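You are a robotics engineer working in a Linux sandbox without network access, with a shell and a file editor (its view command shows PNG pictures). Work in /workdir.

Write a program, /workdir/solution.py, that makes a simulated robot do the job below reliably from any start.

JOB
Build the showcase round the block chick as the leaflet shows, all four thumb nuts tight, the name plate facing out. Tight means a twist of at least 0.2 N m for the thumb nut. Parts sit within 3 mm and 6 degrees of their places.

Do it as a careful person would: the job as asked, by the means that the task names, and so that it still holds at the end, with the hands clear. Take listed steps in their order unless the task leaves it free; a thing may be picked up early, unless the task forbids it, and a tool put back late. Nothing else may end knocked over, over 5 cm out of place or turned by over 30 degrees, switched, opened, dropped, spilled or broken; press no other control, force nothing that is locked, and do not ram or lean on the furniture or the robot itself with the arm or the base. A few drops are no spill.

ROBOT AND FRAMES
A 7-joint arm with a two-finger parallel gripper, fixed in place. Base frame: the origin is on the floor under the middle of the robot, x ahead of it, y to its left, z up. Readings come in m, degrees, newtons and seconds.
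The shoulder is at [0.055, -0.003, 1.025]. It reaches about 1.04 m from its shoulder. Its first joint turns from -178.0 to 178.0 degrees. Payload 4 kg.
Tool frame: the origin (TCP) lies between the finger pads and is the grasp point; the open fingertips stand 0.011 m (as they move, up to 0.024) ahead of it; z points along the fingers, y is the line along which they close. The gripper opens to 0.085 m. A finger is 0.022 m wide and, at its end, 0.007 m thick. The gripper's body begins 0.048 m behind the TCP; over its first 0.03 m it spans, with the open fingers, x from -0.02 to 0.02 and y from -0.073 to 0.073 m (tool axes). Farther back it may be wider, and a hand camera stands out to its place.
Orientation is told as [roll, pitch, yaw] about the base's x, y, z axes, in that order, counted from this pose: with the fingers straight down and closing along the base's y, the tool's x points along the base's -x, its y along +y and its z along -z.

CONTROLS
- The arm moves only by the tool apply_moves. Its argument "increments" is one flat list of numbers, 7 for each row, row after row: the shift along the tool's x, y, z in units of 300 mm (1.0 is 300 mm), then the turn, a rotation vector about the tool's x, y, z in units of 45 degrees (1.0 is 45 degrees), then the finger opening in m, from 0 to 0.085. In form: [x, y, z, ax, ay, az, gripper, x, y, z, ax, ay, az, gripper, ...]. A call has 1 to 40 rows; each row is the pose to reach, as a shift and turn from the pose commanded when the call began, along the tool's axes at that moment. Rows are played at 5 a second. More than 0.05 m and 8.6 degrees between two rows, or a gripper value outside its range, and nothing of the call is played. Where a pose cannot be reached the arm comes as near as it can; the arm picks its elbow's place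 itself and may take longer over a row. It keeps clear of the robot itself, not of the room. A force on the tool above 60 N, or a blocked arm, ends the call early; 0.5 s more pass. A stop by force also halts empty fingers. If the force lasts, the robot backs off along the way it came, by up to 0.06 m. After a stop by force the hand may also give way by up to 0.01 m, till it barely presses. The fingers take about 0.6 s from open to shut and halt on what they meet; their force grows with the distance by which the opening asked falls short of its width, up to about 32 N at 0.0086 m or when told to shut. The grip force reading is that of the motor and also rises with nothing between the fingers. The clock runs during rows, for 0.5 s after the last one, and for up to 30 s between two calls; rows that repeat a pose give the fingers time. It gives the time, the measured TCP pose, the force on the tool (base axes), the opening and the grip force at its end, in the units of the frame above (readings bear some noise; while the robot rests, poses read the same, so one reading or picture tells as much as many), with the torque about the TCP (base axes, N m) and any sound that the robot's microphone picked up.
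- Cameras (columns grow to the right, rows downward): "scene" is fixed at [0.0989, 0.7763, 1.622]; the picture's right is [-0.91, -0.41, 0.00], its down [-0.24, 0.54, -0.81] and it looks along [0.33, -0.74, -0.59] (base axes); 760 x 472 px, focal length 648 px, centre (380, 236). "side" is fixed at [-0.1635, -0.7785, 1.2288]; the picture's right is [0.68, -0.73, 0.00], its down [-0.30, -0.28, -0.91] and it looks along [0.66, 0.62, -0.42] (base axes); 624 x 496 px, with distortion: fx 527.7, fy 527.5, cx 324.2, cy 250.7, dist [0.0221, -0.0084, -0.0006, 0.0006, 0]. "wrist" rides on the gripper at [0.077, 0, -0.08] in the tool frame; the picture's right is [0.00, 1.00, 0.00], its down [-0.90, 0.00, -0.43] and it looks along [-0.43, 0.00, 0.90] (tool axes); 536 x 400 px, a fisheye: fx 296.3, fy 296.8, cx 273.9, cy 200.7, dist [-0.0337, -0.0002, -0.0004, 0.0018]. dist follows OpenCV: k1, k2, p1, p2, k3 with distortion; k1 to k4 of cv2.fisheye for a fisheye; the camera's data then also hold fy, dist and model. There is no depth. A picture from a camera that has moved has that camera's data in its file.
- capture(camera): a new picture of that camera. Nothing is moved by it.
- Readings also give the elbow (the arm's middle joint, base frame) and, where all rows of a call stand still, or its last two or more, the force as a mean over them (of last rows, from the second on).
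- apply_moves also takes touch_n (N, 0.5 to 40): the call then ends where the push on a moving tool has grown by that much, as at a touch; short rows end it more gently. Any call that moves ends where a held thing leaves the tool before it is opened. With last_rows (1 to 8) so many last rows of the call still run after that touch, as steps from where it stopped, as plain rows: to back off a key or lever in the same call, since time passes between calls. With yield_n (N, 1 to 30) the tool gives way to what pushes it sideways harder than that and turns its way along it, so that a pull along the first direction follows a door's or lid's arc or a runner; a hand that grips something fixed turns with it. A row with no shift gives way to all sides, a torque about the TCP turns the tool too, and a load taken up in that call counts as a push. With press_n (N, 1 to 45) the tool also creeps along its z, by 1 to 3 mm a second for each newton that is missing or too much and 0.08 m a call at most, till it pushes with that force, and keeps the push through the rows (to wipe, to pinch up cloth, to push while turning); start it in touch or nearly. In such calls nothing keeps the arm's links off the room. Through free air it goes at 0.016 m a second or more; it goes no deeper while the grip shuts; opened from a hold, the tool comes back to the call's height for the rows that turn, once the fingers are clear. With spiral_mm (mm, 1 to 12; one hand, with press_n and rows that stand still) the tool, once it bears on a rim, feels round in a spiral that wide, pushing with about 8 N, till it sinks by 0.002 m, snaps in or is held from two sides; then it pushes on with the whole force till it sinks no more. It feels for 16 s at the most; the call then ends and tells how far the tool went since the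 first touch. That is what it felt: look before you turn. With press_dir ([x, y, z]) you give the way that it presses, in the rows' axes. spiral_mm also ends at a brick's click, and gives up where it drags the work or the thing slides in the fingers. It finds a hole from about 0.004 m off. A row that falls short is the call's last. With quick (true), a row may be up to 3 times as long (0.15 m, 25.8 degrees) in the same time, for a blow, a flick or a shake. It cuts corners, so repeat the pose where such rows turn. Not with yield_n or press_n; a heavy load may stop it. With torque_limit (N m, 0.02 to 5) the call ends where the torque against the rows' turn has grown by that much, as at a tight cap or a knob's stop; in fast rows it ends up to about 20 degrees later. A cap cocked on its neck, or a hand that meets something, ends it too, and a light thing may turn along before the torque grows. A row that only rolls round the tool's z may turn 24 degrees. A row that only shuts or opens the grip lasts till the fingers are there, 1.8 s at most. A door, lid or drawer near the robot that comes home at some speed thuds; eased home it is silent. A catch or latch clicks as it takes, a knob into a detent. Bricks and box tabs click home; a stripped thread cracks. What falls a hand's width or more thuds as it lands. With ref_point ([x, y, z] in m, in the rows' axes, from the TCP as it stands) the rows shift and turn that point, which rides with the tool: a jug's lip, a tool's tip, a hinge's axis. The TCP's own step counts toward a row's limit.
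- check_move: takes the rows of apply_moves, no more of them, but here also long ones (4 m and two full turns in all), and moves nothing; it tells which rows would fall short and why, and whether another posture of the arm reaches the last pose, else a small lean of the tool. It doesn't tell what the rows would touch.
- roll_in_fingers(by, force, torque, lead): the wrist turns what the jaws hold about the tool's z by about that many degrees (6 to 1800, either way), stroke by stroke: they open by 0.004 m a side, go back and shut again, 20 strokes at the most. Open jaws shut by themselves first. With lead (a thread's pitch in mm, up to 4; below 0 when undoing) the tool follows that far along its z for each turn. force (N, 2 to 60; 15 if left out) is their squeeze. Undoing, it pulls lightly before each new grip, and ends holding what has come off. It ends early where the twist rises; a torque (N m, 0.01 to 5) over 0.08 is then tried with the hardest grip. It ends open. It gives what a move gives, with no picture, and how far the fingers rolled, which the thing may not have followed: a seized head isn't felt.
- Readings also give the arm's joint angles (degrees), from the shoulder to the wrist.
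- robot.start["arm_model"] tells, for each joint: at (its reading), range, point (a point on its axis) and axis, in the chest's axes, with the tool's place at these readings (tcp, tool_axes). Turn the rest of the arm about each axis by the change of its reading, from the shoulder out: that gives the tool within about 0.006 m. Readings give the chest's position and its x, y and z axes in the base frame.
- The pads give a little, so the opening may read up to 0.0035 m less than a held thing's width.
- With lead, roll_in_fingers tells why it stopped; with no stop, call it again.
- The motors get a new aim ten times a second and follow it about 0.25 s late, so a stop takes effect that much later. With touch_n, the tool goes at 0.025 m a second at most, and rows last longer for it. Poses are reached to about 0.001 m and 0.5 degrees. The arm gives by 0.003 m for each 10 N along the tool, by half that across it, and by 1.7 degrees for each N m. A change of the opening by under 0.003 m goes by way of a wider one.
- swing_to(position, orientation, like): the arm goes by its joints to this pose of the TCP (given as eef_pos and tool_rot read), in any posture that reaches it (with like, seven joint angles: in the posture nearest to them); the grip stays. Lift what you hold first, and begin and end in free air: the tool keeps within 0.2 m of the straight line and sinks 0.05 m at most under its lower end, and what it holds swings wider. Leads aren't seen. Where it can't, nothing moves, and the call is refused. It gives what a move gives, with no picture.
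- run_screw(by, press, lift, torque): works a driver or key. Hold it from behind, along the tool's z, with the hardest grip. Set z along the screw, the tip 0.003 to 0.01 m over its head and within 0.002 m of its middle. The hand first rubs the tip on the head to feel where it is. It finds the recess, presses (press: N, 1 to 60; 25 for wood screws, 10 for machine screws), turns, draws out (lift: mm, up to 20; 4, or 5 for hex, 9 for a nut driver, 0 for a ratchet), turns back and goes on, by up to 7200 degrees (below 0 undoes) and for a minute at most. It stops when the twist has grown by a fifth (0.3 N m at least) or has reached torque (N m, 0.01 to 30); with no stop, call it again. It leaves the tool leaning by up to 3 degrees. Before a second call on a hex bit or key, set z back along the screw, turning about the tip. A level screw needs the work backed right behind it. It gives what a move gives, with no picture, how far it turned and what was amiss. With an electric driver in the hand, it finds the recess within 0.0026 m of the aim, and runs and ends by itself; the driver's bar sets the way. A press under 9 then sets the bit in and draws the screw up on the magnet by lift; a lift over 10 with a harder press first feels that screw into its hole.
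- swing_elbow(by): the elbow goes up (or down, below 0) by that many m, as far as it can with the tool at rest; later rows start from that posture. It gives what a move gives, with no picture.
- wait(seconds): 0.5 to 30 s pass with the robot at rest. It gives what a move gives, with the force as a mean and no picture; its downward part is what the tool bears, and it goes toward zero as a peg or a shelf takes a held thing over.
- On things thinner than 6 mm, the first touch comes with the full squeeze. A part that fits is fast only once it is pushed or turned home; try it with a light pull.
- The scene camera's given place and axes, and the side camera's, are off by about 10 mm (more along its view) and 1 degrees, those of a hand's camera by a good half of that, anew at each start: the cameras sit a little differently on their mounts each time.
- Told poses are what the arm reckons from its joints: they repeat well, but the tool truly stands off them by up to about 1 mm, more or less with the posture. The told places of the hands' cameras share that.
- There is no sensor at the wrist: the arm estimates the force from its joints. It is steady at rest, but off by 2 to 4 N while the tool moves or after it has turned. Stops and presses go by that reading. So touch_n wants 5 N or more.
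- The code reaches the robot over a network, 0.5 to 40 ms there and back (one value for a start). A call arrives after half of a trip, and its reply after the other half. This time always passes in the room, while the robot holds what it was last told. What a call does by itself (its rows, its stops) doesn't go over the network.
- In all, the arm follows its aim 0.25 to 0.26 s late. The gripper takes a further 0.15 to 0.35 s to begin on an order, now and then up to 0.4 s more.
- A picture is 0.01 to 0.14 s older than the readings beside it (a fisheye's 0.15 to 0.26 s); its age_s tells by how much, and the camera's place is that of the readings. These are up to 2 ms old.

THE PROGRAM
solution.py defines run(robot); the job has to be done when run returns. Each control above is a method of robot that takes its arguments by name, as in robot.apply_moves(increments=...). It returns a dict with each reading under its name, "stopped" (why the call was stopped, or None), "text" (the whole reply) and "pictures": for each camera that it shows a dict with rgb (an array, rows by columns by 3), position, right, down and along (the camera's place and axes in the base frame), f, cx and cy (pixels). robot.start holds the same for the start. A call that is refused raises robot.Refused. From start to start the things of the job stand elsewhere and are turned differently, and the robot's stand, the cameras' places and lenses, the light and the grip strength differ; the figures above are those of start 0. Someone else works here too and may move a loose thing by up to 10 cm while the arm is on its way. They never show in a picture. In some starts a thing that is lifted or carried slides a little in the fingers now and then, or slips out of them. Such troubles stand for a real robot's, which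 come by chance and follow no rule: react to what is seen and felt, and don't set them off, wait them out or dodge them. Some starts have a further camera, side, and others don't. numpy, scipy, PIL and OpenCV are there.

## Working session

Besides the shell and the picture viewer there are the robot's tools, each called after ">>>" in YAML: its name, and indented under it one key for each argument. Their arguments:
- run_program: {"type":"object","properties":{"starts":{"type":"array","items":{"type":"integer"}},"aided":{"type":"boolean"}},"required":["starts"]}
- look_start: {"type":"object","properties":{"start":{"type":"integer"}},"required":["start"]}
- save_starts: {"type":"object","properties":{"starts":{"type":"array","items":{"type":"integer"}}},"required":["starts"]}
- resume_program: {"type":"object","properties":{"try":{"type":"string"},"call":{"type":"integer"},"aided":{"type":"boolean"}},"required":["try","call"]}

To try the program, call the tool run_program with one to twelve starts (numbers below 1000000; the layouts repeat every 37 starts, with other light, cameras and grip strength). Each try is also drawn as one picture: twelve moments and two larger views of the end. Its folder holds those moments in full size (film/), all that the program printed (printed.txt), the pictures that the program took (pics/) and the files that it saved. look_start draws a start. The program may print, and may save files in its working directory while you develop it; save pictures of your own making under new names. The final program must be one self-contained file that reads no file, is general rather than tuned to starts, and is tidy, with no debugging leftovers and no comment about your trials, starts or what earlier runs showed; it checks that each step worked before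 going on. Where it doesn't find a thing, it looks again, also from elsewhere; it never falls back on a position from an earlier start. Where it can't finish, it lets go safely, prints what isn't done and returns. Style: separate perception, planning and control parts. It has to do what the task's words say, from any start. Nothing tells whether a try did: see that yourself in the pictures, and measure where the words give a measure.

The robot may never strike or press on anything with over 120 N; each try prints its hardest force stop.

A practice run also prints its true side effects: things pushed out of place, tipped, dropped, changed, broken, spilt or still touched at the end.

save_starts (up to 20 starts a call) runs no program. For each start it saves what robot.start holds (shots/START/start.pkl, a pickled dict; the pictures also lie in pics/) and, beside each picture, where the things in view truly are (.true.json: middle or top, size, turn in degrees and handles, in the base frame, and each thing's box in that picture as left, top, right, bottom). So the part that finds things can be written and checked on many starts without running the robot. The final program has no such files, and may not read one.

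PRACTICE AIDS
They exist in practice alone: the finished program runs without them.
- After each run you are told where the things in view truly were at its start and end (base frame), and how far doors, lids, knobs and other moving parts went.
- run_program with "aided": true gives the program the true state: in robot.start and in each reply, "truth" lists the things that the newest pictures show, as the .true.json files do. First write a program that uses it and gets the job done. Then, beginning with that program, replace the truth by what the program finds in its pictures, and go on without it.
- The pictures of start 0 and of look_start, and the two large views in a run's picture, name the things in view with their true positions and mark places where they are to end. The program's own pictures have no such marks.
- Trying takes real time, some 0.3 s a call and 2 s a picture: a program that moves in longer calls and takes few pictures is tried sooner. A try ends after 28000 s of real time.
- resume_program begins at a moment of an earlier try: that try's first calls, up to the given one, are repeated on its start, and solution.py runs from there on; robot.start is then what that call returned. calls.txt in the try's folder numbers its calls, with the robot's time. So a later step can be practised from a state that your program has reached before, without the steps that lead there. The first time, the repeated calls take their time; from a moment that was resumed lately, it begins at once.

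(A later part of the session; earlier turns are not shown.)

```bash
cd /workdir; cat src/30_perception.py
```

```text
# ======================================================================== perception

MAT_COLOUR = np.array([84.0, 106.0, 132.0])
NOMINAL_MAT_HEIGHT = 0.75

# Expected errors of a pose: its shift along (m) and its turn about (degrees) the three axes.
FLAT = (0.01, 0.01, 1e-5, 1e-3, 1e-3, 10)
LOOSE = (0.01, 0.01, 0.005, 15, 15, 15)
NEARLY_FLAT = (0.01, 0.01, 0.001, 0.7, 0.7, 10)
# The same for a held part, along the tool's axes.
FIRM = (1e-3, 2e-4, 3e-4, 0.2, 0.3, 0.5)
SLID = (1.5e-3, 2e-4, 4e-3, 0.3, 2, 0.7)
HANGING = (2e-3, 1e-3, 4e-3, 2, 5, 1)


class Part:
    """A thing at a pose. riders: the shapes that are mounted on it, each with its pose in the part's frame."""

    def __init__(self, shape, place, riders=(), held=False):
        self.shape, self.pose, self.riders, self.held = shape, place, list(riders), held
        self.quality, self.edges_seen = 0.0, 0

    def at(self, place):
        return Part(self.shape, place, self.riders, self.held)

    @property
    def members(self):
        return [self, *(Part(shape, self.pose @ local) for shape, local in self.riders)]

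    @property
    def position(self):
        return self.pose[:3, 3]

    @property
    def middle(self):
        return carry(self.pose, self.shape.height / 2 * UP)

    @property
    def recognised(self):
        return self.quality >= self.shape.agreement

    def merit(self, edges_due):
        """The share of its edges that were found, less where the pose hides some that ought to show."""
        return self.quality * min(1, self.edges_seen / max(1, edges_due))


class Camera:
    """What all pictures of the wrist camera share: the error of its mount and its colour balance."""

    def __init__(self):
        self.mount = np.eye(4)
        self.gains = np.ones(3, np.float32)

    def balance(self, views):
        pixels = np.vstack([view.rgb[view.colour("blue") > 0.9] for view in views])
        if len(pixels) > 1000:
            self.gains = (MAT_COLOUR / np.median(pixels, 0)).astype(np.float32)
        for view in views:
            view.develop()


class View:
    """A picture of the wrist camera, a fisheye."""

    def __init__(self, picture, camera, opening):
        self.camera, self.rgb = camera, picture["rgb"]
        left, _, right = np.linalg.svd(np.array([picture["right"], picture["down"], picture["along"]], float).T)
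        self.told = pose(picture["position"], left @ right)
        self.focal = np.array([picture["f"], picture.get("fy", picture["f"])])
        self.centre = np.array([picture["cx"], picture["cy"]])
        self.distortion = np.array(picture["dist"])
        self.opening = opening
        self.develop()

    @property
    def frame(self):
        return self.told @ self.camera.mount

    def develop(self):
        rgb = np.float32(self.rgb) * self.camera.gains
        self.image = np.dstack([rgb, 400 * (rgb[..., 1] - rgb[..., 2]) / (rgb.sum(2) + 60)])
        self.colours = {}
        self.free = self.clear_of_fingers()

    def clear_of_fingers(self):
        free = np.zeros(self.rgb.shape[:2], np.uint8)
        cv2.circle(free, tuple(int(c) for c in self.centre), 295, 1, -1)
        axes = np.array([[0, 1, 0], np.cross(CAMERA_AXIS, [0, 1, 0]), CAMERA_AXIS]).T
        tool = self.told @ inverse(pose(CAMERA_PLACE, axes))
        for corners in hand_corners(self.opening, self.opening)[:4].reshape(-1, 8, 3):
            cv2.fillConvexPoly(free, cv2.convexHull(self.project(carry(tool, corners)).astype(np.int32)), 0)
        return cv2.erode(free, np.ones((7, 7)), borderValue=0).astype(np.float32)

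    def project(self, points):
        local = carry(inverse(self.frame), points)
        radius = np.hypot(local[..., 0], local[..., 1]) + 1e-12
        angle = np.arctan2(radius, local[..., 2])
        bent = angle * np.polyval([*self.distortion[::-1], 1], np.minimum(angle, 1.3) ** 2)
        return self.centre + self.focal * local[..., :2] * (bent / radius)[..., None]

    def colour(self, name):
        """How well each pixel has the named colour, from 0 to 1."""
        if name not in self.colours:
            red, green, blue, _ = cv2.split(cv2.GaussianBlur(self.image, (0, 0), 0.6))
            total = red + green + blue + 20
            redness, yellowness = (red - green) / total, (green - blue) / total
            grey = ramp(np.hypot(redness + 0.007, yellowness), 0.04, 0.02)
            self.colours[name] = {
                "blue": lambda: ramp(yellowness, -0.025, -0.05) * ramp(redness, 0, -0.025),
                "dark": lambda: grey * ramp(total, 460, 380),
                "white": lambda: grey * ramp(total, 360, 440),
                "brown": lambda: ramp(abs(redness - 0.11), 0.07, 0.045) * ramp(abs(yellowness - 0.09), 0.07, 0.05),
                "gold": lambda: ramp(yellowness, 0.1, 0.14) * ramp(yellowness - redness, 0.03, 0.07),
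                "red": lambda: ramp(redness - yellowness, 0.1, 0.2),
                "mint": lambda: ramp(redness, -0.01, -0.025) * ramp(yellowness, -0.03, -0.01) * ramp(total, 460, 580),
            }[name]().astype(np.float32)
        return self.colours[name]


def sample(image, pixels, how=cv2.INTER_LINEAR):
    pixels = np.float32(pixels)
    if pixels.ndim == 2:
        return sample(image, pixels[None], how)[0]
    return cv2.remap(image, pixels[..., 0], pixels[..., 1], how)


def pierced(solids, eye, points, beyond=False):
    """Which of the lines from the eye to the points (or on beyond them) pass through one of the solids."""
    way = (points - eye + 1e-9)[:, None]
    lower, upper = (solids[:, 0:6:2] - eye) / way, (solids[:, 1:6:2] - eye) / way
    enter, leave = np.minimum(lower, upper).max(2), np.maximum(lower, upper).min(2)
    offset = eye[:2] - (solids[:, 0:4:2] + solids[:, 1:4:2]) / 2
    square = np.sum(way[..., :2] ** 2, 2)
    nearest = -np.sum(way[..., :2] * offset, 2) / square
    spare = nearest ** 2 - (np.sum(offset ** 2, 1) - ((solids[:, 1] - solids[:, 0]) / 2) ** 2) / square
    half = np.where(solids[:, 6] > 0, np.sign(spare) * np.sqrt(abs(spare)), np.inf)
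    enter, leave = np.maximum(enter, nearest - half), np.minimum(leave, nearest + half)
    return np.any((enter < leave) & (beyond | (enter < 1)), 1)


def unhidden(view, points, parts):
    eye = view.frame[:3, 3]
    shown = sample(view.free, view.project(points)) > 0.99
    for part in parts:
        if shown.any() and (part.held or not part.shape.clear):
            back = inverse(part.pose)
            shown[shown] = ~pierced(part.shape.solids, carry(back, eye), carry(back, points[shown]))
    return shown


def visible_edges(view, part, others):
    edges = part.shape.held_edges if part.held else part.shape.edges
    eye = carry(inverse(part.pose), view.frame[:3, 3])
    sight = eye - edges[:, :3]
    first, second = (np.sum(sight * edges[:, k:k + 3], 1) / np.linalg.norm(sight, axis=1) for k in (3, 6))
    shows = (first * second < 0) | ((first > 0) & (edges[:, 13] > 0))
    edges = edges[shows & (np.hypot(first, second) > (0.05 if part.held else 0.25))]
    if len(edges) and part.shape.one_colour:
        edges = edges[~pierced(part.shape.solids, eye, edges[:, :3] + 1.5 * MM * (edges[:, 3:6] + edges[:, 6:9]), True)]
    if len(edges):
        sight = eye - edges[:, :3]
        lifted = edges[:, :3] + 1.5 * MM * sight / np.linalg.norm(sight, axis=1)[:, None] + 0.2 * MM * edges[:, 6:9]
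        edges = edges[unhidden(view, carry(part.pose, lifted), {part, *others})]
    return edges


def measure_edges(view, part, others, reach):
    """Seeks the part's edges within reach pixels of where they are expected.

    Gives for each visible sample its point, the pixels that it moves across the edge for each metre
    along the base's axes, and how many pixels off the edge lies (nan where there is none).
    """
    edges = visible_edges(view, part, others)
    if not len(edges):
        return np.zeros((0, 3)), np.zeros((0, 3)), np.zeros(0)
    points, axes = carry(part.pose, edges[:, :3]), part.pose[:3, :3]
    pixels = view.project(points)
    slopes = np.stack([view.project(points + 1e-5 * step) - pixels for step in np.eye(3)], 2) / 1e-5
    along = np.einsum("nij,nj->ni", slopes, np.cross(edges[:, 3:6], edges[:, 6:9]) @ axes.T)
    along /= np.linalg.norm(along, axis=1)[:, None] + 1e-9
    across = along[:, ::-1] * (-1, 1)
    across *= np.sign(np.einsum("ni,nij,nj->n", across, slopes, edges[:, 6:9] @ axes.T))[:, None]
    steps = np.arange(-reach - 1, reach + 1.01, 0.5)
    line = pixels[:, None] + steps[:, None] * across[:, None]
    profile = sum(sample(view.image, line + k * along[:, None], cv2.INTER_CUBIC) for k in (-1, 0, 1)) / 3
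    change, mix, steps = profile[:, :-2] - profile[:, 2:], edges[:, 9:13], steps[1:-1]
    fall = np.where(mix.any(1)[:, None], np.einsum("nsc,nc->ns", change, mix), 0.6 * np.linalg.norm(change, axis=2))
    peaks = (fall[:, 1:-1] >= fall[:, :-2]) & (fall[:, 1:-1] >= fall[:, 2:])
    best = 1 + np.argmax(peaks * fall[:, 1:-1] * np.exp(-0.5 * (steps[1:-1] / reach) ** 2), 1)
    before, peak, after = (fall[np.arange(len(edges)), best + k] for k in (-1, 0, 1))
    offsets = steps[best] + 0.25 * (before - after) / np.minimum(before - 2 * peak + after, -1e-6)
    found = (peak > 4) & (peak >= before) & (peak >= after)
    return points, np.einsum("ni,nij->nj", across, slopes), np.where(found, offsets, np.nan)


def marks_seen(part, views):
    """How well the part's marks show their colour, from 0 to 1."""
    if not part.shape.marks:
        return 0
    colour, points = part.shape.marks
    points = carry(part.pose, np.array(points) * MM)
    values = np.concatenate([sample(view.colour(colour), view.project(points))[unhidden(view, points, [part])] for view in views])
    return values.sum() / (len(values) + 1)


def lettering(plate, view):
    """The share of dark print on the front of the name plate."""
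    x, z = np.meshgrid(np.arange(-26, 26, 0.5), np.arange(9, 24, 0.5))
    face = carry(plate.pose, np.stack([x, 0 * x - 2.3, z], -1) * MM)
    brightness = sample(view.image, view.project(face))[..., :2].sum(2)
    return np.mean(brightness < 0.82 * np.percentile(brightness, 75, axis=0))


def twist(values):
    return pose(values[:3], Rotation.from_rotvec(values[3:6]).as_matrix())


def robust_solution(jacobian, offsets, weights, spread, so_far, scale):
    step = np.zeros(len(spread))
    for _ in range(5):
        weighted = jacobian.T * weights / (1 + ((offsets - jacobian @ step) / scale) ** 2)
        step = np.linalg.solve(weighted @ jacobian + np.diag(spread ** -2.0), weighted @ offsets - so_far / spread ** 2)
    return step


def fit(parts, views, others=(), errors=FLAT, reaches=(6, 4, 2.5, 2), axes=np.eye(3), calibrate=False):
    """Moves the parts till their edges agree with the pictures, and notes each one's share of edges found.

    errors hold along the given axes. With calibrate, the camera's mount and the parts' common height are fitted too.
    """
    to_radians = np.array([1, 1, 1, *np.radians([1, 1, 1])])
    shared = np.array([0.005] * 3 + [0.01] * 3 + [0.02]) * (1 if calibrate else 1e-6)
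    posture = np.array([5e-4] * 3 + [1e-3] * 3) * (1 if len(views) > 1 else 1e-4)
    spread = np.concatenate([np.tile(errors * to_radians, len(parts)), np.tile(posture, len(views)), shared])
    so_far, first_view = np.zeros(len(spread)), 6 * len(parts)
    for reach in reaches:
        rows, owners = [], []
        members = [(p, member) for p, part in enumerate(parts) for member in part.members]
        for p, member in members:
            for v, view in enumerate(views):
                points, slopes, offsets = measure_edges(view, member, [*(each for _, each in members), *others], reach)
                eye, eye_axes = view.frame[:3, 3], view.frame[:3, :3]
                row = np.zeros((len(points), len(spread) + 2))
                row[:, 6 * p:6 * p + 6] = np.hstack([slopes @ axes, np.cross(points - parts[p].position, slopes) @ axes])
                row[:, -9:-3] = -np.hstack([slopes @ eye_axes, np.cross(points - eye, slopes) @ eye_axes])
                row[:, first_view + 6 * v:first_view + 6 * v + 6] = row[:, -9:-3]
                row[:, -3], row[:, -2], row[:, -1] = slopes[:, 2], offsets, 4 * min(1, 25 / max(1, len(points)))
                rows.append(row)
                owners += [p] * len(points)
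        rows, owners = np.vstack(rows), np.array(owners)
        found = rows[np.isfinite(rows[:, -2])]
        step = robust_solution(found[:, :-2], found[:, -2], found[:, -1], spread, so_far, reach / 4)
        step_of_parts = step[:first_view].reshape(-1, 6)
        so_far[:first_view] += step[:first_view]
        so_far[-7:] += step[-7:]
        agree = np.nan_to_num(abs(rows[:, -2] - rows[:, :-2] @ step), nan=9) < 1
        for p, (part, values) in enumerate(zip(parts, step_of_parts)):
            turn = twist(np.concatenate([axes @ values[:3], axes @ values[3:]]))
            part.pose = pose(part.position + turn[:3, 3] + step[-1] * UP, turn[:3, :3] @ part.pose[:3, :3])
            part.edges_seen = np.sum(owners == p)
            part.quality = agree[owners == p].sum() / max(12, part.edges_seen)
        if calibrate:
            views[0].camera.mount = views[0].camera.mount @ twist(step[-7:-1])


class Map:
    """The table from above: the mean of what the pictures show at a given height over each cell."""

    def __init__(self, views, frame, half, cell=0.002):
        self.views, self.frame, self.cell = views, frame, cell
        x, y = np.meshgrid(*(np.arange(-h, h, cell) for h in half))
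        self.cells = carry(frame, np.stack([x, y, 0 * x], -1))
        self.layers = {}

    def layer(self, colour, height):
        if (colour, height) not in self.layers:
            points, total, weight = self.cells + height * MM * UP, 0, 1e-6
            for view in self.views:
                pixels = view.project(points)
                share = sample(view.free, pixels) / np.sum((points - view.frame[:3, 3]) ** 2, 2)
                total, weight = total + share * sample(view.colour(colour), pixels), weight + share
            self.layers[colour, height] = np.float32(total / weight)
        return self.layers[colour, height]

    def matches(self, shape, count, yaws=None):
        """The poses at which the shape's pattern fits best, with their scores, the best first."""
        half = int((shape.radius + 0.02) / self.cell)
        x, y = np.meshgrid(*[np.arange(-half, half + 1) * self.cell / MM] * 2)
        if yaws is None:
            yaws = np.arange(0, max(1, shape.repeat), np.clip(np.degrees(1.5 * self.cell / shape.radius), 2.5, 15))
        best, best_yaw = np.full(self.cells.shape[:2], -1.0), np.zeros(self.cells.shape[:2])
        for yaw in yaws:
            cos, sin, score = np.cos(np.radians(yaw)), np.sin(np.radians(yaw)), 0
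            for colour, height, weight, region in shape.pattern:
                kernel = np.float32(region(cos * x + sin * y, cos * y - sin * x))
                score = score + cv2.filter2D(self.layer(colour, height), -1, kernel * weight / kernel.sum(),
                                             borderType=cv2.BORDER_CONSTANT)
            best_yaw[score > best] = yaw
            best = np.maximum(best, score)
        found = []
        for _ in range(count):
            cell = np.unravel_index(best.argmax(), best.shape)
            found.append((best[cell], upright(self.cells[cell], yaw_of(self.frame) + best_yaw[cell])))
            best[np.linalg.norm(self.cells - self.cells[cell], axis=2) < 0.022] = -1
        return found


def rough_tray(picture):
    """The tray's pose to within some centimetres, from the blue of its mat in a fixed camera's picture."""
    x, y = np.meshgrid(*[np.arange(-1.1, 1.1, 0.005)] * 2)
    cells = np.stack([x, y, 0 * x + NOMINAL_MAT_HEIGHT], -1)
    local = (cells - picture["position"]) @ np.array([picture["right"], picture["down"], picture["along"]]).T
    pixels = local[..., :2] / np.maximum(local[..., 2:], 1e-3) * picture["f"] + (picture["cx"], picture["cy"])
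    red, green, blue = cv2.split(sample(cv2.GaussianBlur(np.float32(picture["rgb"]), (0, 0), 1), pixels))
    total = red + green + blue + 30
    mat = cells[((blue - red) / total > 0.09) & ((blue - green) / total > 0.03)]
    options = []
    for yaw in np.arange(0, 180, 1.5):
        turned = carry(about("z", -yaw), mat)
        counts = np.histogram2d(turned[:, 0], turned[:, 1], bins=320, range=[(-1.6, 1.6)] * 2)[0]
        size = (TRAY_HALF[1] // 5 - 1, TRAY_HALF[0] // 5)
        cover = cv2.GaussianBlur(cv2.boxFilter(np.float32(counts), -1, size, normalize=False), (0, 0), 1.5)
        middle = np.array(np.unravel_index(cover.argmax(), cover.shape)) * 0.01 - 1.595
        options.append((cover.max(), about("z", yaw) @ pose((*middle, NOMINAL_MAT_HEIGHT))))
    tray = max(options, key=lambda option: option[0])[1]
    return tray if tray[:2, 1] @ tray[:2, 3] > 0 else tray @ about("z", 180)
```

```bash
cd /workdir; cat src/35_scene.py
```

```text
class Scene:
    """What is known of the table: the tray, its holders and the parts."""

    KIT = ((BASE, 1), (LID, 1), (TURNTABLE, 1), (POST, 4), (PANE, 4), (BEARING, 1), (CHICK, 1), (PLATE, 1), (NUT, 4))

    def __init__(self, tray):
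        self.tray = Part(TRAY, tray)
        self.camera = Camera()
        self.calibrated = False
        self.parts, self.holders = [], []

    @property
    def base(self):
        return self.all(BASE)[0]

    @property
    def things(self):
        return self.without(None)

    def without(self, part):
        return [self.tray, *self.holders, *(member for other in self.parts if other is not part for member in other.members)]

    def all(self, shape):
        return [part for part in self.parts if part.shape is shape]

    def missing(self):
        return [shape for shape, count in self.KIT if len(self.all(shape)) < count]

    def outside(self, points):
        """How far the points lie outside the mat (below 0: inside)."""
        local = carry(inverse(self.tray.pose), points)[..., :2]
        return np.max(abs(local) - np.array(TRAY_HALF) * MM, -1)

    def ground(self, points):
        return self.tray.position[2] - MAT_OVER_TABLE * MM * (self.outside(points) > 2 * MM)

    def chart(self, views, cell=0.002):
        return Map(views, self.tray.pose, np.array(TRAY_HALF) * MM + 0.14, cell)

    def calibrate(self, views):
        """Finds the tray, and the camera's mount and the mat's height from the big flat parts."""
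        self.camera.balance(views)
        chart = Map(views, self.tray.pose, (0.62, 0.38), 0.004)
        self.tray.pose = chart.matches(TRAY, 1, np.arange(-15, 15.1, 1.5))[0][1]
        lid, turntable, base = (Part(shape, chart.matches(shape, 1)[0][1]) for shape in (LID, TURNTABLE, BASE))
        fit([lid, turntable, base], views, reaches=(12, 9, 6, 4, 3, 2), calibrate=True)
        for view in views:
            view.develop()
        self.tray.pose = pose([*self.tray.position[:2], lid.position[2]], self.tray.pose[:3, :3])
        fit([self.tray], views, [lid, turntable, base])
        self.calibrated = self.tray.recognised and sum(part.recognised for part in (lid, turntable, base)) >= 2

    def take_stock(self, views):
        """Finds the parts that are still missing."""
        coarse, fine = self.chart(views, 0.004), self.chart(views)
        for shape, count in self.KIT:
            if len(self.all(shape)) < count:
                self.parts += self.find(shape, count - len(self.all(shape)), coarse if shape.radius > 0.07 else fine)

    def recalibrate(self, views):
        level = [part for part in self.parts if part.shape not in (NUT, CHICK, PLATE) and self.lies_flat(part)]
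        before = level[0].position[2]
        fit(level, views, self.things, reaches=(3, 2, 2), calibrate=True)
        self.tray.pose = raised(self.tray.pose, level[0].position[2] - before)
        for part in self.parts:
            if part not in level:
                part.pose = raised(part.pose, level[0].position[2] - before)
                fit([part], views, self.things, reaches=(3, 2))

    def add_holders(self):
        self.holders = [Part(HOLDERS[part.shape], part.pose) for part in self.parts if part.shape in HOLDERS]

    def lies_flat(self, part):
        return tilt_of(part.pose) < 0.3 and abs(part.position[2] - self.tray.position[2]) < 0.5 * MM

    def find(self, shape, count, chart):
        """Up to count parts of this shape that are not among the known ones."""
        found = []
        for score, place in chart.matches(shape, count + 7):
            if len(found) == count or score < 0.12:
                break
            known = self.parts + found
            if any(self.overlap(Part(shape, place), other) for other in known):
                continue
            turns = (0, 90, 180, 270) if shape in (BASE, CHICK) else (0, 22, 45, 67) if shape is POST else (0,)
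            if shape is PLATE and place[:3, 1] @ self.tray.pose[:3, 1] < 0:
                turns = (180,)
            part = self.settle(shape, [place @ about("z", turn) for turn in turns], chart.views)
            if part.recognised and not any(self.overlap(part, other) for other in known):
                found.append(part)
        return found

    @staticmethod
    def overlap(part, other):
        """Whether a find is only another sight of a known part."""
        if other.held:
            return False
        local = carry(inverse(other.pose), part.middle)
        bounds = other.shape.solids[:, :4]
        return np.all((local[:2] > bounds[:, ::2].min(0) - 5 * MM) & (local[:2] < bounds[:, 1::2].max(0) + 5 * MM))

    def settle(self, shape, starts, views):
        """The best fit from these starts: standing on the ground, or tipped where that agrees better."""
        def tried(place, errors, reaches):
            part = Part(shape, place)
            fit([part], views, self.things, errors, reaches)
            return part

        def merit(part, edges_due=1):
            return part.merit(edges_due) + 0.4 * marks_seen(part, views)

        def merit_tipped(part):
            return merit(part, 0.85 * flat.edges_seen)

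        middle = pose(shape.height / 2 * UP)
        views = [view for view in views if shape.radius > 0.07 or unhidden(view, (starts[0] @ middle)[None, :3, 3], [])[0]] or views
        flat = max((tried(upright([*place[:2, 3], self.ground(place[:3, 3])], yaw_of(place)), FLAT, (6, 4, 2.5, 2))
                    for place in starts), key=merit)
        if len(views) < 2 or shape in (*HOLDERS, LID):
            return flat
        if shape is BASE:
            tipped = tried(flat.pose, NEARLY_FLAT, (4, 3, 2))
            return tipped if tilt_of(tipped.pose) > 0.5 and tipped.quality > flat.quality + 0.02 else flat
        if flat.quality > shape.agreement + 0.2 and not self.on_rim(flat):
            return flat
        tips = [np.eye(4)] + [about(axis, angle) for axis in "xy" for angle in (-30, 30)]
        starts = [flat.pose @ about("z", turn) @ middle @ tip @ inverse(middle)
                  for turn in ((0, 90, 180, 270) if shape.repeat else (0,)) for tip in tips]
        rough = sorted((tried(place, LOOSE, (8, 5, 3)) for place in starts), key=merit_tipped)
        tipped = max((tried(part.pose, LOOSE, (4, 2.5, 2, 2)) for part in rough[-3:]), key=merit_tipped)
        return tipped if tilt_of(tipped.pose) > 5 and merit_tipped(tipped) > merit(flat) + 0.04 else flat

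    def on_rim(self, part):
        return abs(self.outside(part.position) - 2 * MM) < part.shape.radius + 5 * MM

    def confirm(self, part, view):
        """Follows the part in a new picture; False if it isn't about where it was."""
        trial = part.at(part.pose)
        fit([trial], [view], self.without(part), FLAT, (8, 5, 3, 2, 2))
        if trial.recognised and distance(trial.pose, part.pose) < 8 * MM:
            part.pose = trial.pose
            return True
        return False

    def locate(self, seat, view):
        """The seat's pose, corrected by what the picture shows of the things that guide the part in."""
        expected, seen = [], []
        for shape, place in seat.guides:
            guide = Part(shape, self.base.pose @ pose(np.array(place) * MM))
            others = [thing for thing in self.things if thing.held or distance(thing.pose, guide.pose) > 3 * MM]
            start = guide.position
            fit([guide], [view], others, (1e-3, 1e-3, 1e-5, 1e-3, 1e-3, 1), (6, 4, 2, 2))
            if guide.recognised and np.linalg.norm(guide.position - start) < 3.5 * MM:
                expected.append(start)
                seen.append(guide.position)
        place = self.base.pose @ seat.local
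        if not seen:
            return place
        expected_middle, seen_middle = np.mean(expected, 0), np.mean(seen, 0)
        before, after = expected - expected_middle, seen - seen_middle
        turn = np.degrees(np.sum(np.cross(before, after)[:, 2]) / (np.sum(before ** 2) + 1e-9))
        return upright(seen_middle, turn) @ shifted(place, -expected_middle)


def see_in_hand(part, view, tool):
    """The pose of a held part, which may have slid or turned between the pads; None if it can't be made out."""
    def tried(drop, turn, errors, reaches=(9, 6, 4, 2.5, 2, 2)):
        pads = backed(tool, -0.01)
        trial = part.at(raised(pads @ about("y", turn) @ inverse(pads) @ part.pose, -drop))
        fit([trial], [view], (), errors, reaches, tool[:3, :3])
        return trial

    def merit(trial):
        moved = distance(trial.pose, part.pose) / MM + np.linalg.norm(turn_between(trial.pose, part.pose))
        return trial.merit(0.8 * firm.edges_seen) - 0.002 * moved

    firm = best = tried(0, 0, FIRM, (5, 3, 2, 2))
    for enough, errors, drops, turns in ((0.88, SLID, (-4, 0, 4, 8), (0,)),
                                         (0.65, HANGING, np.arange(-4, min(33, part.shape.height / MM), 4), range(-24, 25, 6))):
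        if merit(best) < enough:
            slid = max((tried(drop * MM, turn, errors) for drop in drops for turn in turns), key=merit)
            best = slid if merit(slid) > merit(best) + 0.1 else best
    return best.pose if merit(best) > 0.45 else None
```

```bash
cd /workdir; cat src/40_planning.py src/50_control.py
```

```text
# ======================================================================== planning

SHOULDER = np.array([0.06, 0.0, 1.0248])
UPPER_ARM, FOREARM, WRIST_TO_TCP = 0.4208, 0.3145, 0.3095
NEAREST, FARTHEST = 0.255, 0.729  # the wrist's distance from the shoulder
DOWN = about("y", 180)
STAND_OFF = 0.06
HEADROOM = 0.015
LEAFLET_FOOT, LEAFLET_SLOPE = 0.185, 60  # the space behind the tray in which the leaflet may stand
LEANS = (0, 10, -10, 20, -20, 30, -30, 40, -40)
ALL_ROUND, SQUARE = range(0, 360, 15), range(0, 360, 90)
NOTHING = np.zeros((0, 3))


def tool_pose(position, heading, lean=0):
    """The hand points down, with its camera opposite to the heading; it leans away from the camera's side."""
    return upright(position, heading) @ DOWN @ about("y", lean)


def wrist_of(tool):
    return backed(tool, WRIST_TO_TCP)[:3, 3] - SHOULDER


def azimuth_of(tool):
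    x, y, _ = wrist_of(tool)
    return np.degrees(np.arctan2(y, x))


def roll_of(tool):
    """About the angle that the last joint has at this pose."""
    return wrap(yaw_of(tool) - azimuth_of(tool) + 180)


def in_reach(tool):
    wrist = wrist_of(tool)
    span, azimuth = np.linalg.norm(wrist), np.arctan2(wrist[1], wrist[0])
    if not NEAREST < span < FARTHEST:
        return False
    rise = np.arcsin(wrist[2] / span) - np.arccos((span ** 2 + FOREARM ** 2 - UPPER_ARM ** 2) / (2 * span * FOREARM))
    forearm = np.array([np.cos(rise) * np.cos(azimuth), np.cos(rise) * np.sin(azimuth), np.sin(rise)])
    return forearm @ tool[:3, 2] > np.cos(np.radians(114))


def reaching(tool, pivot):
    """The pose, tilted about a point of the tool frame as far as it takes to bring a far wrist into reach."""
    tilted = tool
    for _ in range(6):
        excess = np.linalg.norm(wrist_of(tilted)) - FARTHEST
        if excess < 0:
            break
        frame = upright(carry(tool, pivot), azimuth_of(tilted))
        tilted = frame @ about("y", -min(2.5, np.degrees((excess + 0.3 * MM) / WRIST_TO_TCP))) @ inverse(frame) @ tilted
    return tilted


def stand_off(tool):
    return reaching(backed(tool, STAND_OFF), np.zeros(3))


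def viewpoint(target, heading, lean, height):
    """A pose in reach from which the camera looks at the target, or as near to it as can be."""
    for pull in np.arange(0, 0.3, 0.01):
        tool = tool_pose(target, heading, lean)
        sight = tool[:3, :3] @ CAMERA_AXIS
        tool = shifted(tool, sight * height / sight[2] - tool[:3, :3] @ CAMERA_PLACE)
        outward = wrist_of(tool) * (1, 1, 0)
        tool = shifted(tool, -pull * outward / np.linalg.norm(outward))
        excess = roll_of(tool) - np.clip(roll_of(tool), -155, 155)
        if in_reach(tool) and abs(excess) < 5:
            break
        heading -= excess
    return tool


def steps(start, goal, length=0.045, angle=8.0):
    count = int(np.ceil(max(distance(start, goal) / length, np.linalg.norm(turn_between(start, goal)) / angle, 1e-6)))
    return [blend(start, goal, (k + 1) / count) for k in range(count)]


def swung(frame, angle, centre):
    """The pose turned about the vertical through a point."""
    return upright(centre, angle) @ shifted(frame, -centre)


class Grip:
    """How a shape may be held: the width between the pads, and the choices, the best first, of the fingertips' height
    over its underside, the hand's heading, its lean about the closing line, and its offset sideways (mm, degrees)."""

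    def __init__(self, shape, width, tips, headings, leans=LEANS, offsets=(0,)):
        self.shape, self.width, self.headings = shape, width * MM, headings
        self.released = min(WIDEST, self.width + 12 * MM)
        self.styles = sorted(
            ((1 if shape in (PANE, PLATE) else 8) * rank + 0.06 * abs(lean) + 0.15 * abs(offset) + 0.15 * (18 - play),
             min(WIDEST, self.width + play * MM), height * MM, lean, offset * MM)
            for rank, height in enumerate(tips) for lean in leans for offset in offsets for play in (18, 9))

    def grasp(self, heading, tips, lean, offset):
        """The tool's pose in the part's frame."""
        depth = np.clip((self.shape.height - tips) / 2, 8 * MM, 18 * MM)
        height = tips + FINGER_HALF_WIDTH * abs(np.sin(np.radians(lean))) + depth * np.cos(np.radians(lean))
        return backed(about("z", heading) @ tool_pose((offset, 0, height), 0, lean), tip_lead(self.width) - depth)


GRIPS = {grip.shape: grip for grip in (
    Grip(BASE, 8, [25], SQUARE, (0,)),
    Grip(BEARING, 41, [2.5, 8.2], ALL_ROUND, offsets=(0, 5, -5)),
    Grip(TURNTABLE, 45.5, [8.2], ALL_ROUND, LEANS[:7]),
    Grip(CHICK, 24.5, [35.5], (90, 270)),
    Grip(POST, 22, [66], SQUARE),
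    Grip(PANE, 4, [67, 52], (0, 180), LEANS[:5]),
    Grip(LID, 33, [15], SQUARE, (0, 10, 20)),
    Grip(NUT, 26.4, [3, 8.2], ALL_ROUND, offsets=(0, 4, -4, 7, -7)),
    Grip(PLATE, 72, [11, 17], (90,), range(0, -31, -5), (0, -4, -7)))}


class Seat:
    """A part's place on the base (mm, degrees), how far over it the part begins to enter, and the things that guide it."""

    def __init__(self, place, depth, guides=(), yaw=0):
        self.local, self.depth, self.guides = upright(np.array(place) * MM, yaw), depth * MM, guides


ROD_TIPS = [(ROD_TIP, (x, y, ROD_TOP)) for x, y in ROD_PLACES]
POSTS = [(POST, (x, y, 18)) for x, y in ROD_PLACES]
LEAFLET = [
    (BEARING, [Seat((0, 0, 21.5), 19.5)]),
    (TURNTABLE, [Seat((0, 0, 32), 9.5)]),
    (CHICK, [Seat((0, 0, 50), 8.5, [(TURNTABLE, (0, 0, 32))])]),
    (POST, [Seat(POSTS[k][1], 116, [ROD_TIPS[k]]) for k in range(4)]),
    (PANE, [Seat((*np.add(ROD_PLACES[k], ROD_PLACES[k - 1]) / 2, 22), 96, [POSTS[k], POSTS[k - 1]], 90 * (k + 1)) for k in range(4)]),
    (LID, [Seat((0, 0, 118), 16, ROD_TIPS)]),
    (NUT, [Seat((*ROD_PLACES[k], 132), 2, [ROD_TIPS[k]]) for k in range(4)]),
    (PLATE, [Seat((0, SLOT_Y, 18), 8)])]


class Room:
    """Where the hand can be among the given things."""

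    def __init__(self, scene, things):
        self.scene = scene
        self.points = np.vstack([carry(thing.pose, thing.shape.skin) for thing in things if not thing.held])
        self.ceiling = max(self.points[:, 2].max(), scene.tray.position[2] + ROD_TOP * MM) + HEADROOM
        self.costs, self.patches = {}, {}

    def over(self, tool, load=NOTHING):
        """The pose, raised till the hand and its load (points in the tool frame) pass over everything."""
        lowest = carry(tool, np.vstack([hand_corners(0, 0).reshape(-1, 3), load]))[:, 2].min()
        return reaching(raised(tool, max(0, self.ceiling - lowest)), foot_of(load))

    def near(self, position):
        cell = tuple(np.round(position[:2] / 0.04))
        if cell not in self.patches:
            self.patches[cell] = self.points[np.linalg.norm(self.points[:, :2] - np.multiply(cell, 0.04), axis=1) < 0.21]
        return self.patches[cell]

    def crowding(self, tool, opening, width):
        """0 with ample room round the hand; infinite where it would touch something."""
        corners = carry(tool, hand_corners(opening, width))
        heights = (corners[..., 2] - self.scene.ground(corners)).min(1)
        if heights.min() < MM:
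            return np.inf
        points = self.near(tool[:3, 3])
        points = carry(inverse(tool), points[points[:, 2] > corners[..., 2].min() - MM])
        points[:, 1] = abs(points[:, 1])
        points = points[(abs(points[:, 0] - 0.025) < 0.095) & (points[:, 1] < 0.09) & (points[:, 2] < 0.031)]
        gaps = []
        for bounds in hand_boxes(opening, width):
            gaps.append(np.sqrt(np.sum((points - np.clip(points, bounds[::2], bounds[1::2])) ** 2, 1).min(initial=1)))
            if gaps[-1] < (MM if len(gaps) <= 2 else 2 * MM):
                return np.inf
        fingers, body = min(gaps[:2]), min(*gaps[2:], *heights[2:])
        _, behind, height = carry(inverse(self.scene.tray.pose), corners[3:].reshape(-1, 3)).T
        intrusion = np.max(behind - LEAFLET_FOOT - height / np.tan(np.radians(LEAFLET_SLOPE)))
        return 4 * (ramp(fingers, 7 * MM, MM) ** 2 + ramp(body, 16 * MM, 2 * MM) ** 2 + (max(0, intrusion + 0.01) / 0.03) ** 2)

    def cost(self, tool, opening, width, load, rise=0.025):
        """The cost of taking or leaving a load at this pose, which it has to move straight to from a height of rise."""
        key = (np.round(tool, 5) + 0.0).tobytes(), opening
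        if key not in self.costs:
            cost = self.crowding(tool, opening, width) if in_reach(tool) else np.inf
            if cost < np.inf:
                entry = reaching(raised(tool, rise), foot_of(load))
                cost += 1.5 * np.linalg.norm(turn_between(tool, entry)) + ramp(abs(roll_of(tool)), 145, 180)
                cost += 0 if in_reach(entry) and in_reach(self.over(tool, load)) else np.inf
            self.costs[key] = cost
        return self.costs[key]

    def route(self, start, roll, goal, load):
        """Rows up from the start, across over everything, and down to the goal; roll is the last joint's angle."""
        first, last = self.over(start, load), self.over(goal, load)
        turn = roll_of(goal) - roll + wrap(azimuth_of(goal) - azimuth_of(start))
        turn += wrap(yaw_of(goal) - yaw_of(start) - turn)
        unturned = swung(last, -turn, last[:3, 3])
        angle = np.hypot(turn, np.linalg.norm(turn_between(first, unturned)))
        count = int(max(distance(first, last) / 0.044, angle / 8)) + 1
        across = [blend(first, unturned, (k + 1) / count) for k in range(count)]
        across = [self.over(swung(tool, turn * (k + 1) / count, tool[:3, 3]), load) for k, tool in enumerate(across)]
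        up = steps(start, first) + [first] if distance(start, first) > MM else []
        return up + across + ([last] + steps(last, goal) if distance(last, goal) > MM else [])

    def free_spots(self, part):
        """Places on the mat where the part can stand with room all round, the nearest first."""
        u, v = np.meshgrid(*(np.arange(-half + 45, half - 44, 15) * MM for half in TRAY_HALF))
        spots = carry(self.scene.tray.pose, np.stack([u.ravel(), v.ravel(), 0 * u.ravel()], 1))
        room = cKDTree(self.points[:, :2]).query(spots[:, :2])[0] - part.shape.radius
        worth = np.minimum(room, 0.05) - 0.05 * np.linalg.norm(spots - part.position, axis=1)
        return [spots[k] for k in np.argsort(-worth) if room[k] > 0.01 and in_reach(tool_pose(spots[k] + 0.03 * UP, 0))][:3]


def load_of(shape, grasp):
    """The corners of a held shape, in the tool frame."""
    return carry(inverse(grasp), shape.corners)


def foot_of(load):
    """The middle of the load's farthest end, in the tool frame."""
    return load[load[:, 2] > load[:, 2].mean()].mean(0) if len(load) else np.zeros(3)


def footing(scene, part):
    """The pose by which a part is grasped: a flat round one is taken as lying on the ground, square to the tray."""
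    if part.shape in (NUT, BEARING):
        return upright([*part.middle[:2], scene.ground(part.middle)], yaw_of(scene.tray.pose))
    return part.pose


def turns_of(shape):
    """The turns about its upright axis that leave a part the same."""
    return [about("z", angle) for angle in range(0, 360, 360 if shape is PLATE else shape.repeat or 15)]


def best_placing(room, grip, grasp, targets, roll):
    """Of the targets, rows (pose, rise), the cheapest to leave the part at: its cost, its number and the turn."""
    load, best = load_of(grip.shape, grasp), (np.inf, None, None)
    for number, (place, rise) in enumerate(targets):
        for turn in turns_of(grip.shape):
            tool = place @ turn @ grasp
            cost = room.cost(tool, grip.released, grip.width, load, rise) + abs(roll_of(tool) - roll) / 300
            if grip.shape is NUT and rise:
                cost += abs(roll_of(tool) - 140) / 100
            if cost < best[0]:
                best = cost, number, turn
    return best


def best_grasp(room, part, targets, roll, plain=False):
    """The cheapest way to take the part to one of the targets: its cost, the grasp and the opening."""
    grip, place, best = GRIPS[part.shape], footing(room.scene, part), (np.inf, None, None)
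    for price, opening, tips, lean, offset in grip.styles:
        if price >= best[0] or (plain and (lean or tips > grip.styles[0][2])):
            continue
        options, unturned = [], grip.grasp(0, tips, lean, offset)
        for heading in grip.headings:
            grasp = about("z", heading) @ unturned
            cost = room.cost(place @ grasp, opening, grip.width, load_of(part.shape, grasp))
            if cost < best[0]:
                roll_there = roll_of(place @ grasp)
                cost += price + abs(roll_there - roll) / 300 + 0.02 * tilt_of(place @ grasp @ DOWN)
                options.append((cost, roll_there, grasp))
        for cost, roll_there, grasp in sorted(options, key=lambda option: option[0])[:3]:
            if cost < best[0]:
                cost += best_placing(room, grip, grasp, targets, roll_there)[0]
                best = min(best, (cost, grasp, opening), key=lambda option: option[0])
    return best


def spot_targets(room, part):
    yaws = range(0, 360, 45) if part.shape.repeat else [0]
    return [(upright(spot, yaw_of(room.scene.tray.pose) + yaw), 0) for spot in room.free_spots(part) for yaw in yaws]


def finished_case(base):
    return [Part(BASE, base)] + [Part(shape, base @ seat.local) for shape, seats in LEAFLET[3:7] for seat in seats]


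def gap_to_base(base, thing):
    """How far a thing stays from the outline of the base at this pose."""
    points, outline = carry(inverse(base) @ thing.pose, thing.shape.skin)[:, :2], BASE.solids[0]
    return np.min(np.max(np.maximum(outline[0:4:2] - points, points - outline[1:4:2]), 1))


def best_base_place(scene):
    """Where to slide the base, by 4 cm at most, so that all rods are in reach and the hand can get at the name plate.

    Gives the pose and the small parts that lie in the way.
    """
    base, plate, options = scene.base, scene.all(PLATE)[0], []
    gaps = {thing: gap_to_base(base.pose, thing) for thing in scene.without(base)}
    gaps = {thing: min(gap - MM, 14 * MM) for thing, gap in gaps.items() if gap < 0.06}
    for length, angle in [(0, 0)] + [(length, angle) for length in (20, 29, 38) for angle in range(0, 360, 20)]:
        place = shifted(base.pose, carry(about("z", yaw_of(scene.tray.pose) + angle), [length * MM, 0, 0]))
        in_the_way = [thing for thing, gap in gaps.items() if gap_to_base(place, thing) < gap]
        if all(thing.shape in (NUT, BEARING, CHICK) for thing in in_the_way):
            span = max(np.linalg.norm(wrist_of(tool_pose(carry(place, np.array([x, y, 165]) * MM), 0))) for x, y in ROD_PLACES)
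            cost = 1.5 * len(in_the_way) + (0.5 + length / 60) * (length > 0) + (max(0, span - 0.69) / 0.016) ** 2
            options.append((cost, place, in_the_way))
    slot, best = dict(LEAFLET)[PLATE][0], (np.inf, base.pose, [])
    for cost, place, in_the_way in sorted(options, key=lambda option: option[0]):
        if cost + 3.3 < best[0]:
            room = Room(scene, [scene.tray, *scene.holders, *finished_case(place)])
            cost += min(50, best_grasp(room, plate, [(place @ slot.local, slot.depth)], 0)[0])
            best = min(best, (cost, place, in_the_way), key=lambda option: option[0])
    return best[1:]


# ======================================================================== control

class Setback(Exception):
    """A step went wrong in a way that another try may mend."""


class Arm:
    """The robot's controls in terms of poses. It knows the part that it holds, and notices when that is gone."""

    def __init__(self, robot):
        self.robot, self.grip = robot, WIDEST
        self.part, self.in_hand, self.held_width = None, np.eye(4), 0
        self.take(robot.start)

    def take(self, reply, aim=None):
        self.reply, self.opening = reply, reply["opening"]
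        self.tool = pose(reply["eef_pos"], Rotation.from_euler("xyz", reply["tool_rot"], degrees=True).as_matrix()) @ DOWN
        arrived = aim is not None and not reply["stopped"] and distance(aim, self.tool) < 2.5 * MM
        self.command = blend(aim, self.tool, 0.5) if arrived else self.tool
        if self.part:
            self.part.pose = self.tool @ self.in_hand
            if self.opening < max(self.held_width - 3 * MM, self.held_width / 2):
                self.let_be()
                raise Setback("it slipped out of the fingers")

    @property
    def load(self):
        return load_of(self.part.shape, inverse(self.in_hand)) if self.part else NOTHING

    @property
    def roll(self):
        roll, joint = roll_of(self.tool), self.reply["joint angles"][6]
        return roll - 360 * np.sign(roll) if abs(roll) > 120 and roll * joint < 0 else roll

    def send(self, rows, aim, **options):
        """Plays rows of a shift, a turn and an opening; False if something stopped them."""
        increments = [float(value) for shift, turn, grip in rows for value in (*np.divide(shift, 0.3), *np.divide(turn, 45), grip)]
        self.take(self.robot.apply_moves(increments=increments, **options), aim)
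        return not self.reply["stopped"]

    def play(self, poses, **options):
        """Goes through the poses; False if something stopped it."""
        while poses:
            turns = [turn_between(self.command, place) for place in poses[:40]]
            count = next((k for k, turn in enumerate(turns) if k and np.linalg.norm(turn) > 170), len(turns))
            rows = [(carry(inverse(self.command), place[:3, 3]), turn, self.grip) for place, turn in zip(poses[:count], turns)]
            if not self.send(rows, poses[count - 1], **options):
                return False
            poses = poses[count:]
        return True

    def line(self, start, goal, length):
        foot = foot_of(self.load)
        return [reaching(place, foot) for place in steps(start, goal, length, 4)]

    def move(self, goal, length=0.02):
        """A short straight move through free air."""
        rows = self.line(self.command, goal, length)
        if not self.play(rows + rows[-1:]):
            raise Setback("the hand was stopped")

    def feel(self, goal, length, force):
        """A straight move that ends at a touch; False if it did."""
        return self.play(self.line(self.command, goal, length), touch_n=force)

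    def travel(self, room, goal, grip=None):
        """Goes over everything to the goal, first drawing a held part gently up."""
        self.grip = self.grip if grip is None else grip
        start, rows = self.command, []
        if self.part and room.over(start, self.load)[2, 3] > start[2, 3] + 0.03:
            rows = self.line(start, raised(start, 0.03), 0.01)
            start = rows[-1]
        if not self.play(rows + room.route(start, self.roll, goal, self.load) + [goal]):
            raise Setback("the hand was stopped on its way")
        if distance(self.tool, goal) > 5 * MM or np.linalg.norm(turn_between(self.tool, goal)) > 3:
            self.swing(room, goal)

    def swing(self, room, goal):
        """Reaches a goal that the arm's present posture fell short of."""
        self.move(room.over(self.tool, self.load))
        over = reaching(raised(room.over(goal, self.load), 0.05), foot_of(self.load))
        angles = Rotation.from_matrix((over @ DOWN)[:3, :3]).as_euler("xyz", degrees=True)
        self.take(self.robot.swing_to(position=over[:3, 3].tolist(), orientation=angles.tolist()))
        self.move(room.over(goal, self.load))
        self.move(goal)

        self.grip = opening
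        self.send([((0, 0, 0), (0, 0, 0), opening)], self.command)

    def spin(self, angle, sink=0.0, regrip=None, **options):
        """Rolls about the tool's own axis; with regrip, the fingers open that wide for it, and then shut again."""
        count = int(np.ceil(abs(angle) / 23))
        rows = [((0, 0, sink), (0, 0, angle * k / count), regrip or self.grip) for k in range(count + 1)]
        if regrip:
            rows = [((0, 0, 0), (0, 0, 0), regrip), *rows, (*rows[-1][:2], self.grip)]
        return self.send(rows if sink or regrip else rows[1:], backed(self.command, -sink) @ about("z", angle), **options)

    def hold(self, part, in_hand):
        self.part, self.in_hand, self.held_width, part.held = part, in_hand, self.opening, True
        part.pose = self.tool @ in_hand

    def let_be(self):
        if self.part:
            self.part.held, self.part = False, None

    def release(self, opening):
        """Opens, and draws the fingers back."""
        self.let_be()
        self.set_grip(opening)
        self.move(backed(self.command, STAND_OFF))

    def look(self, camera):
        return View(self.robot.capture(camera="wrist")["pictures"]["wrist"], camera, self.opening)
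```

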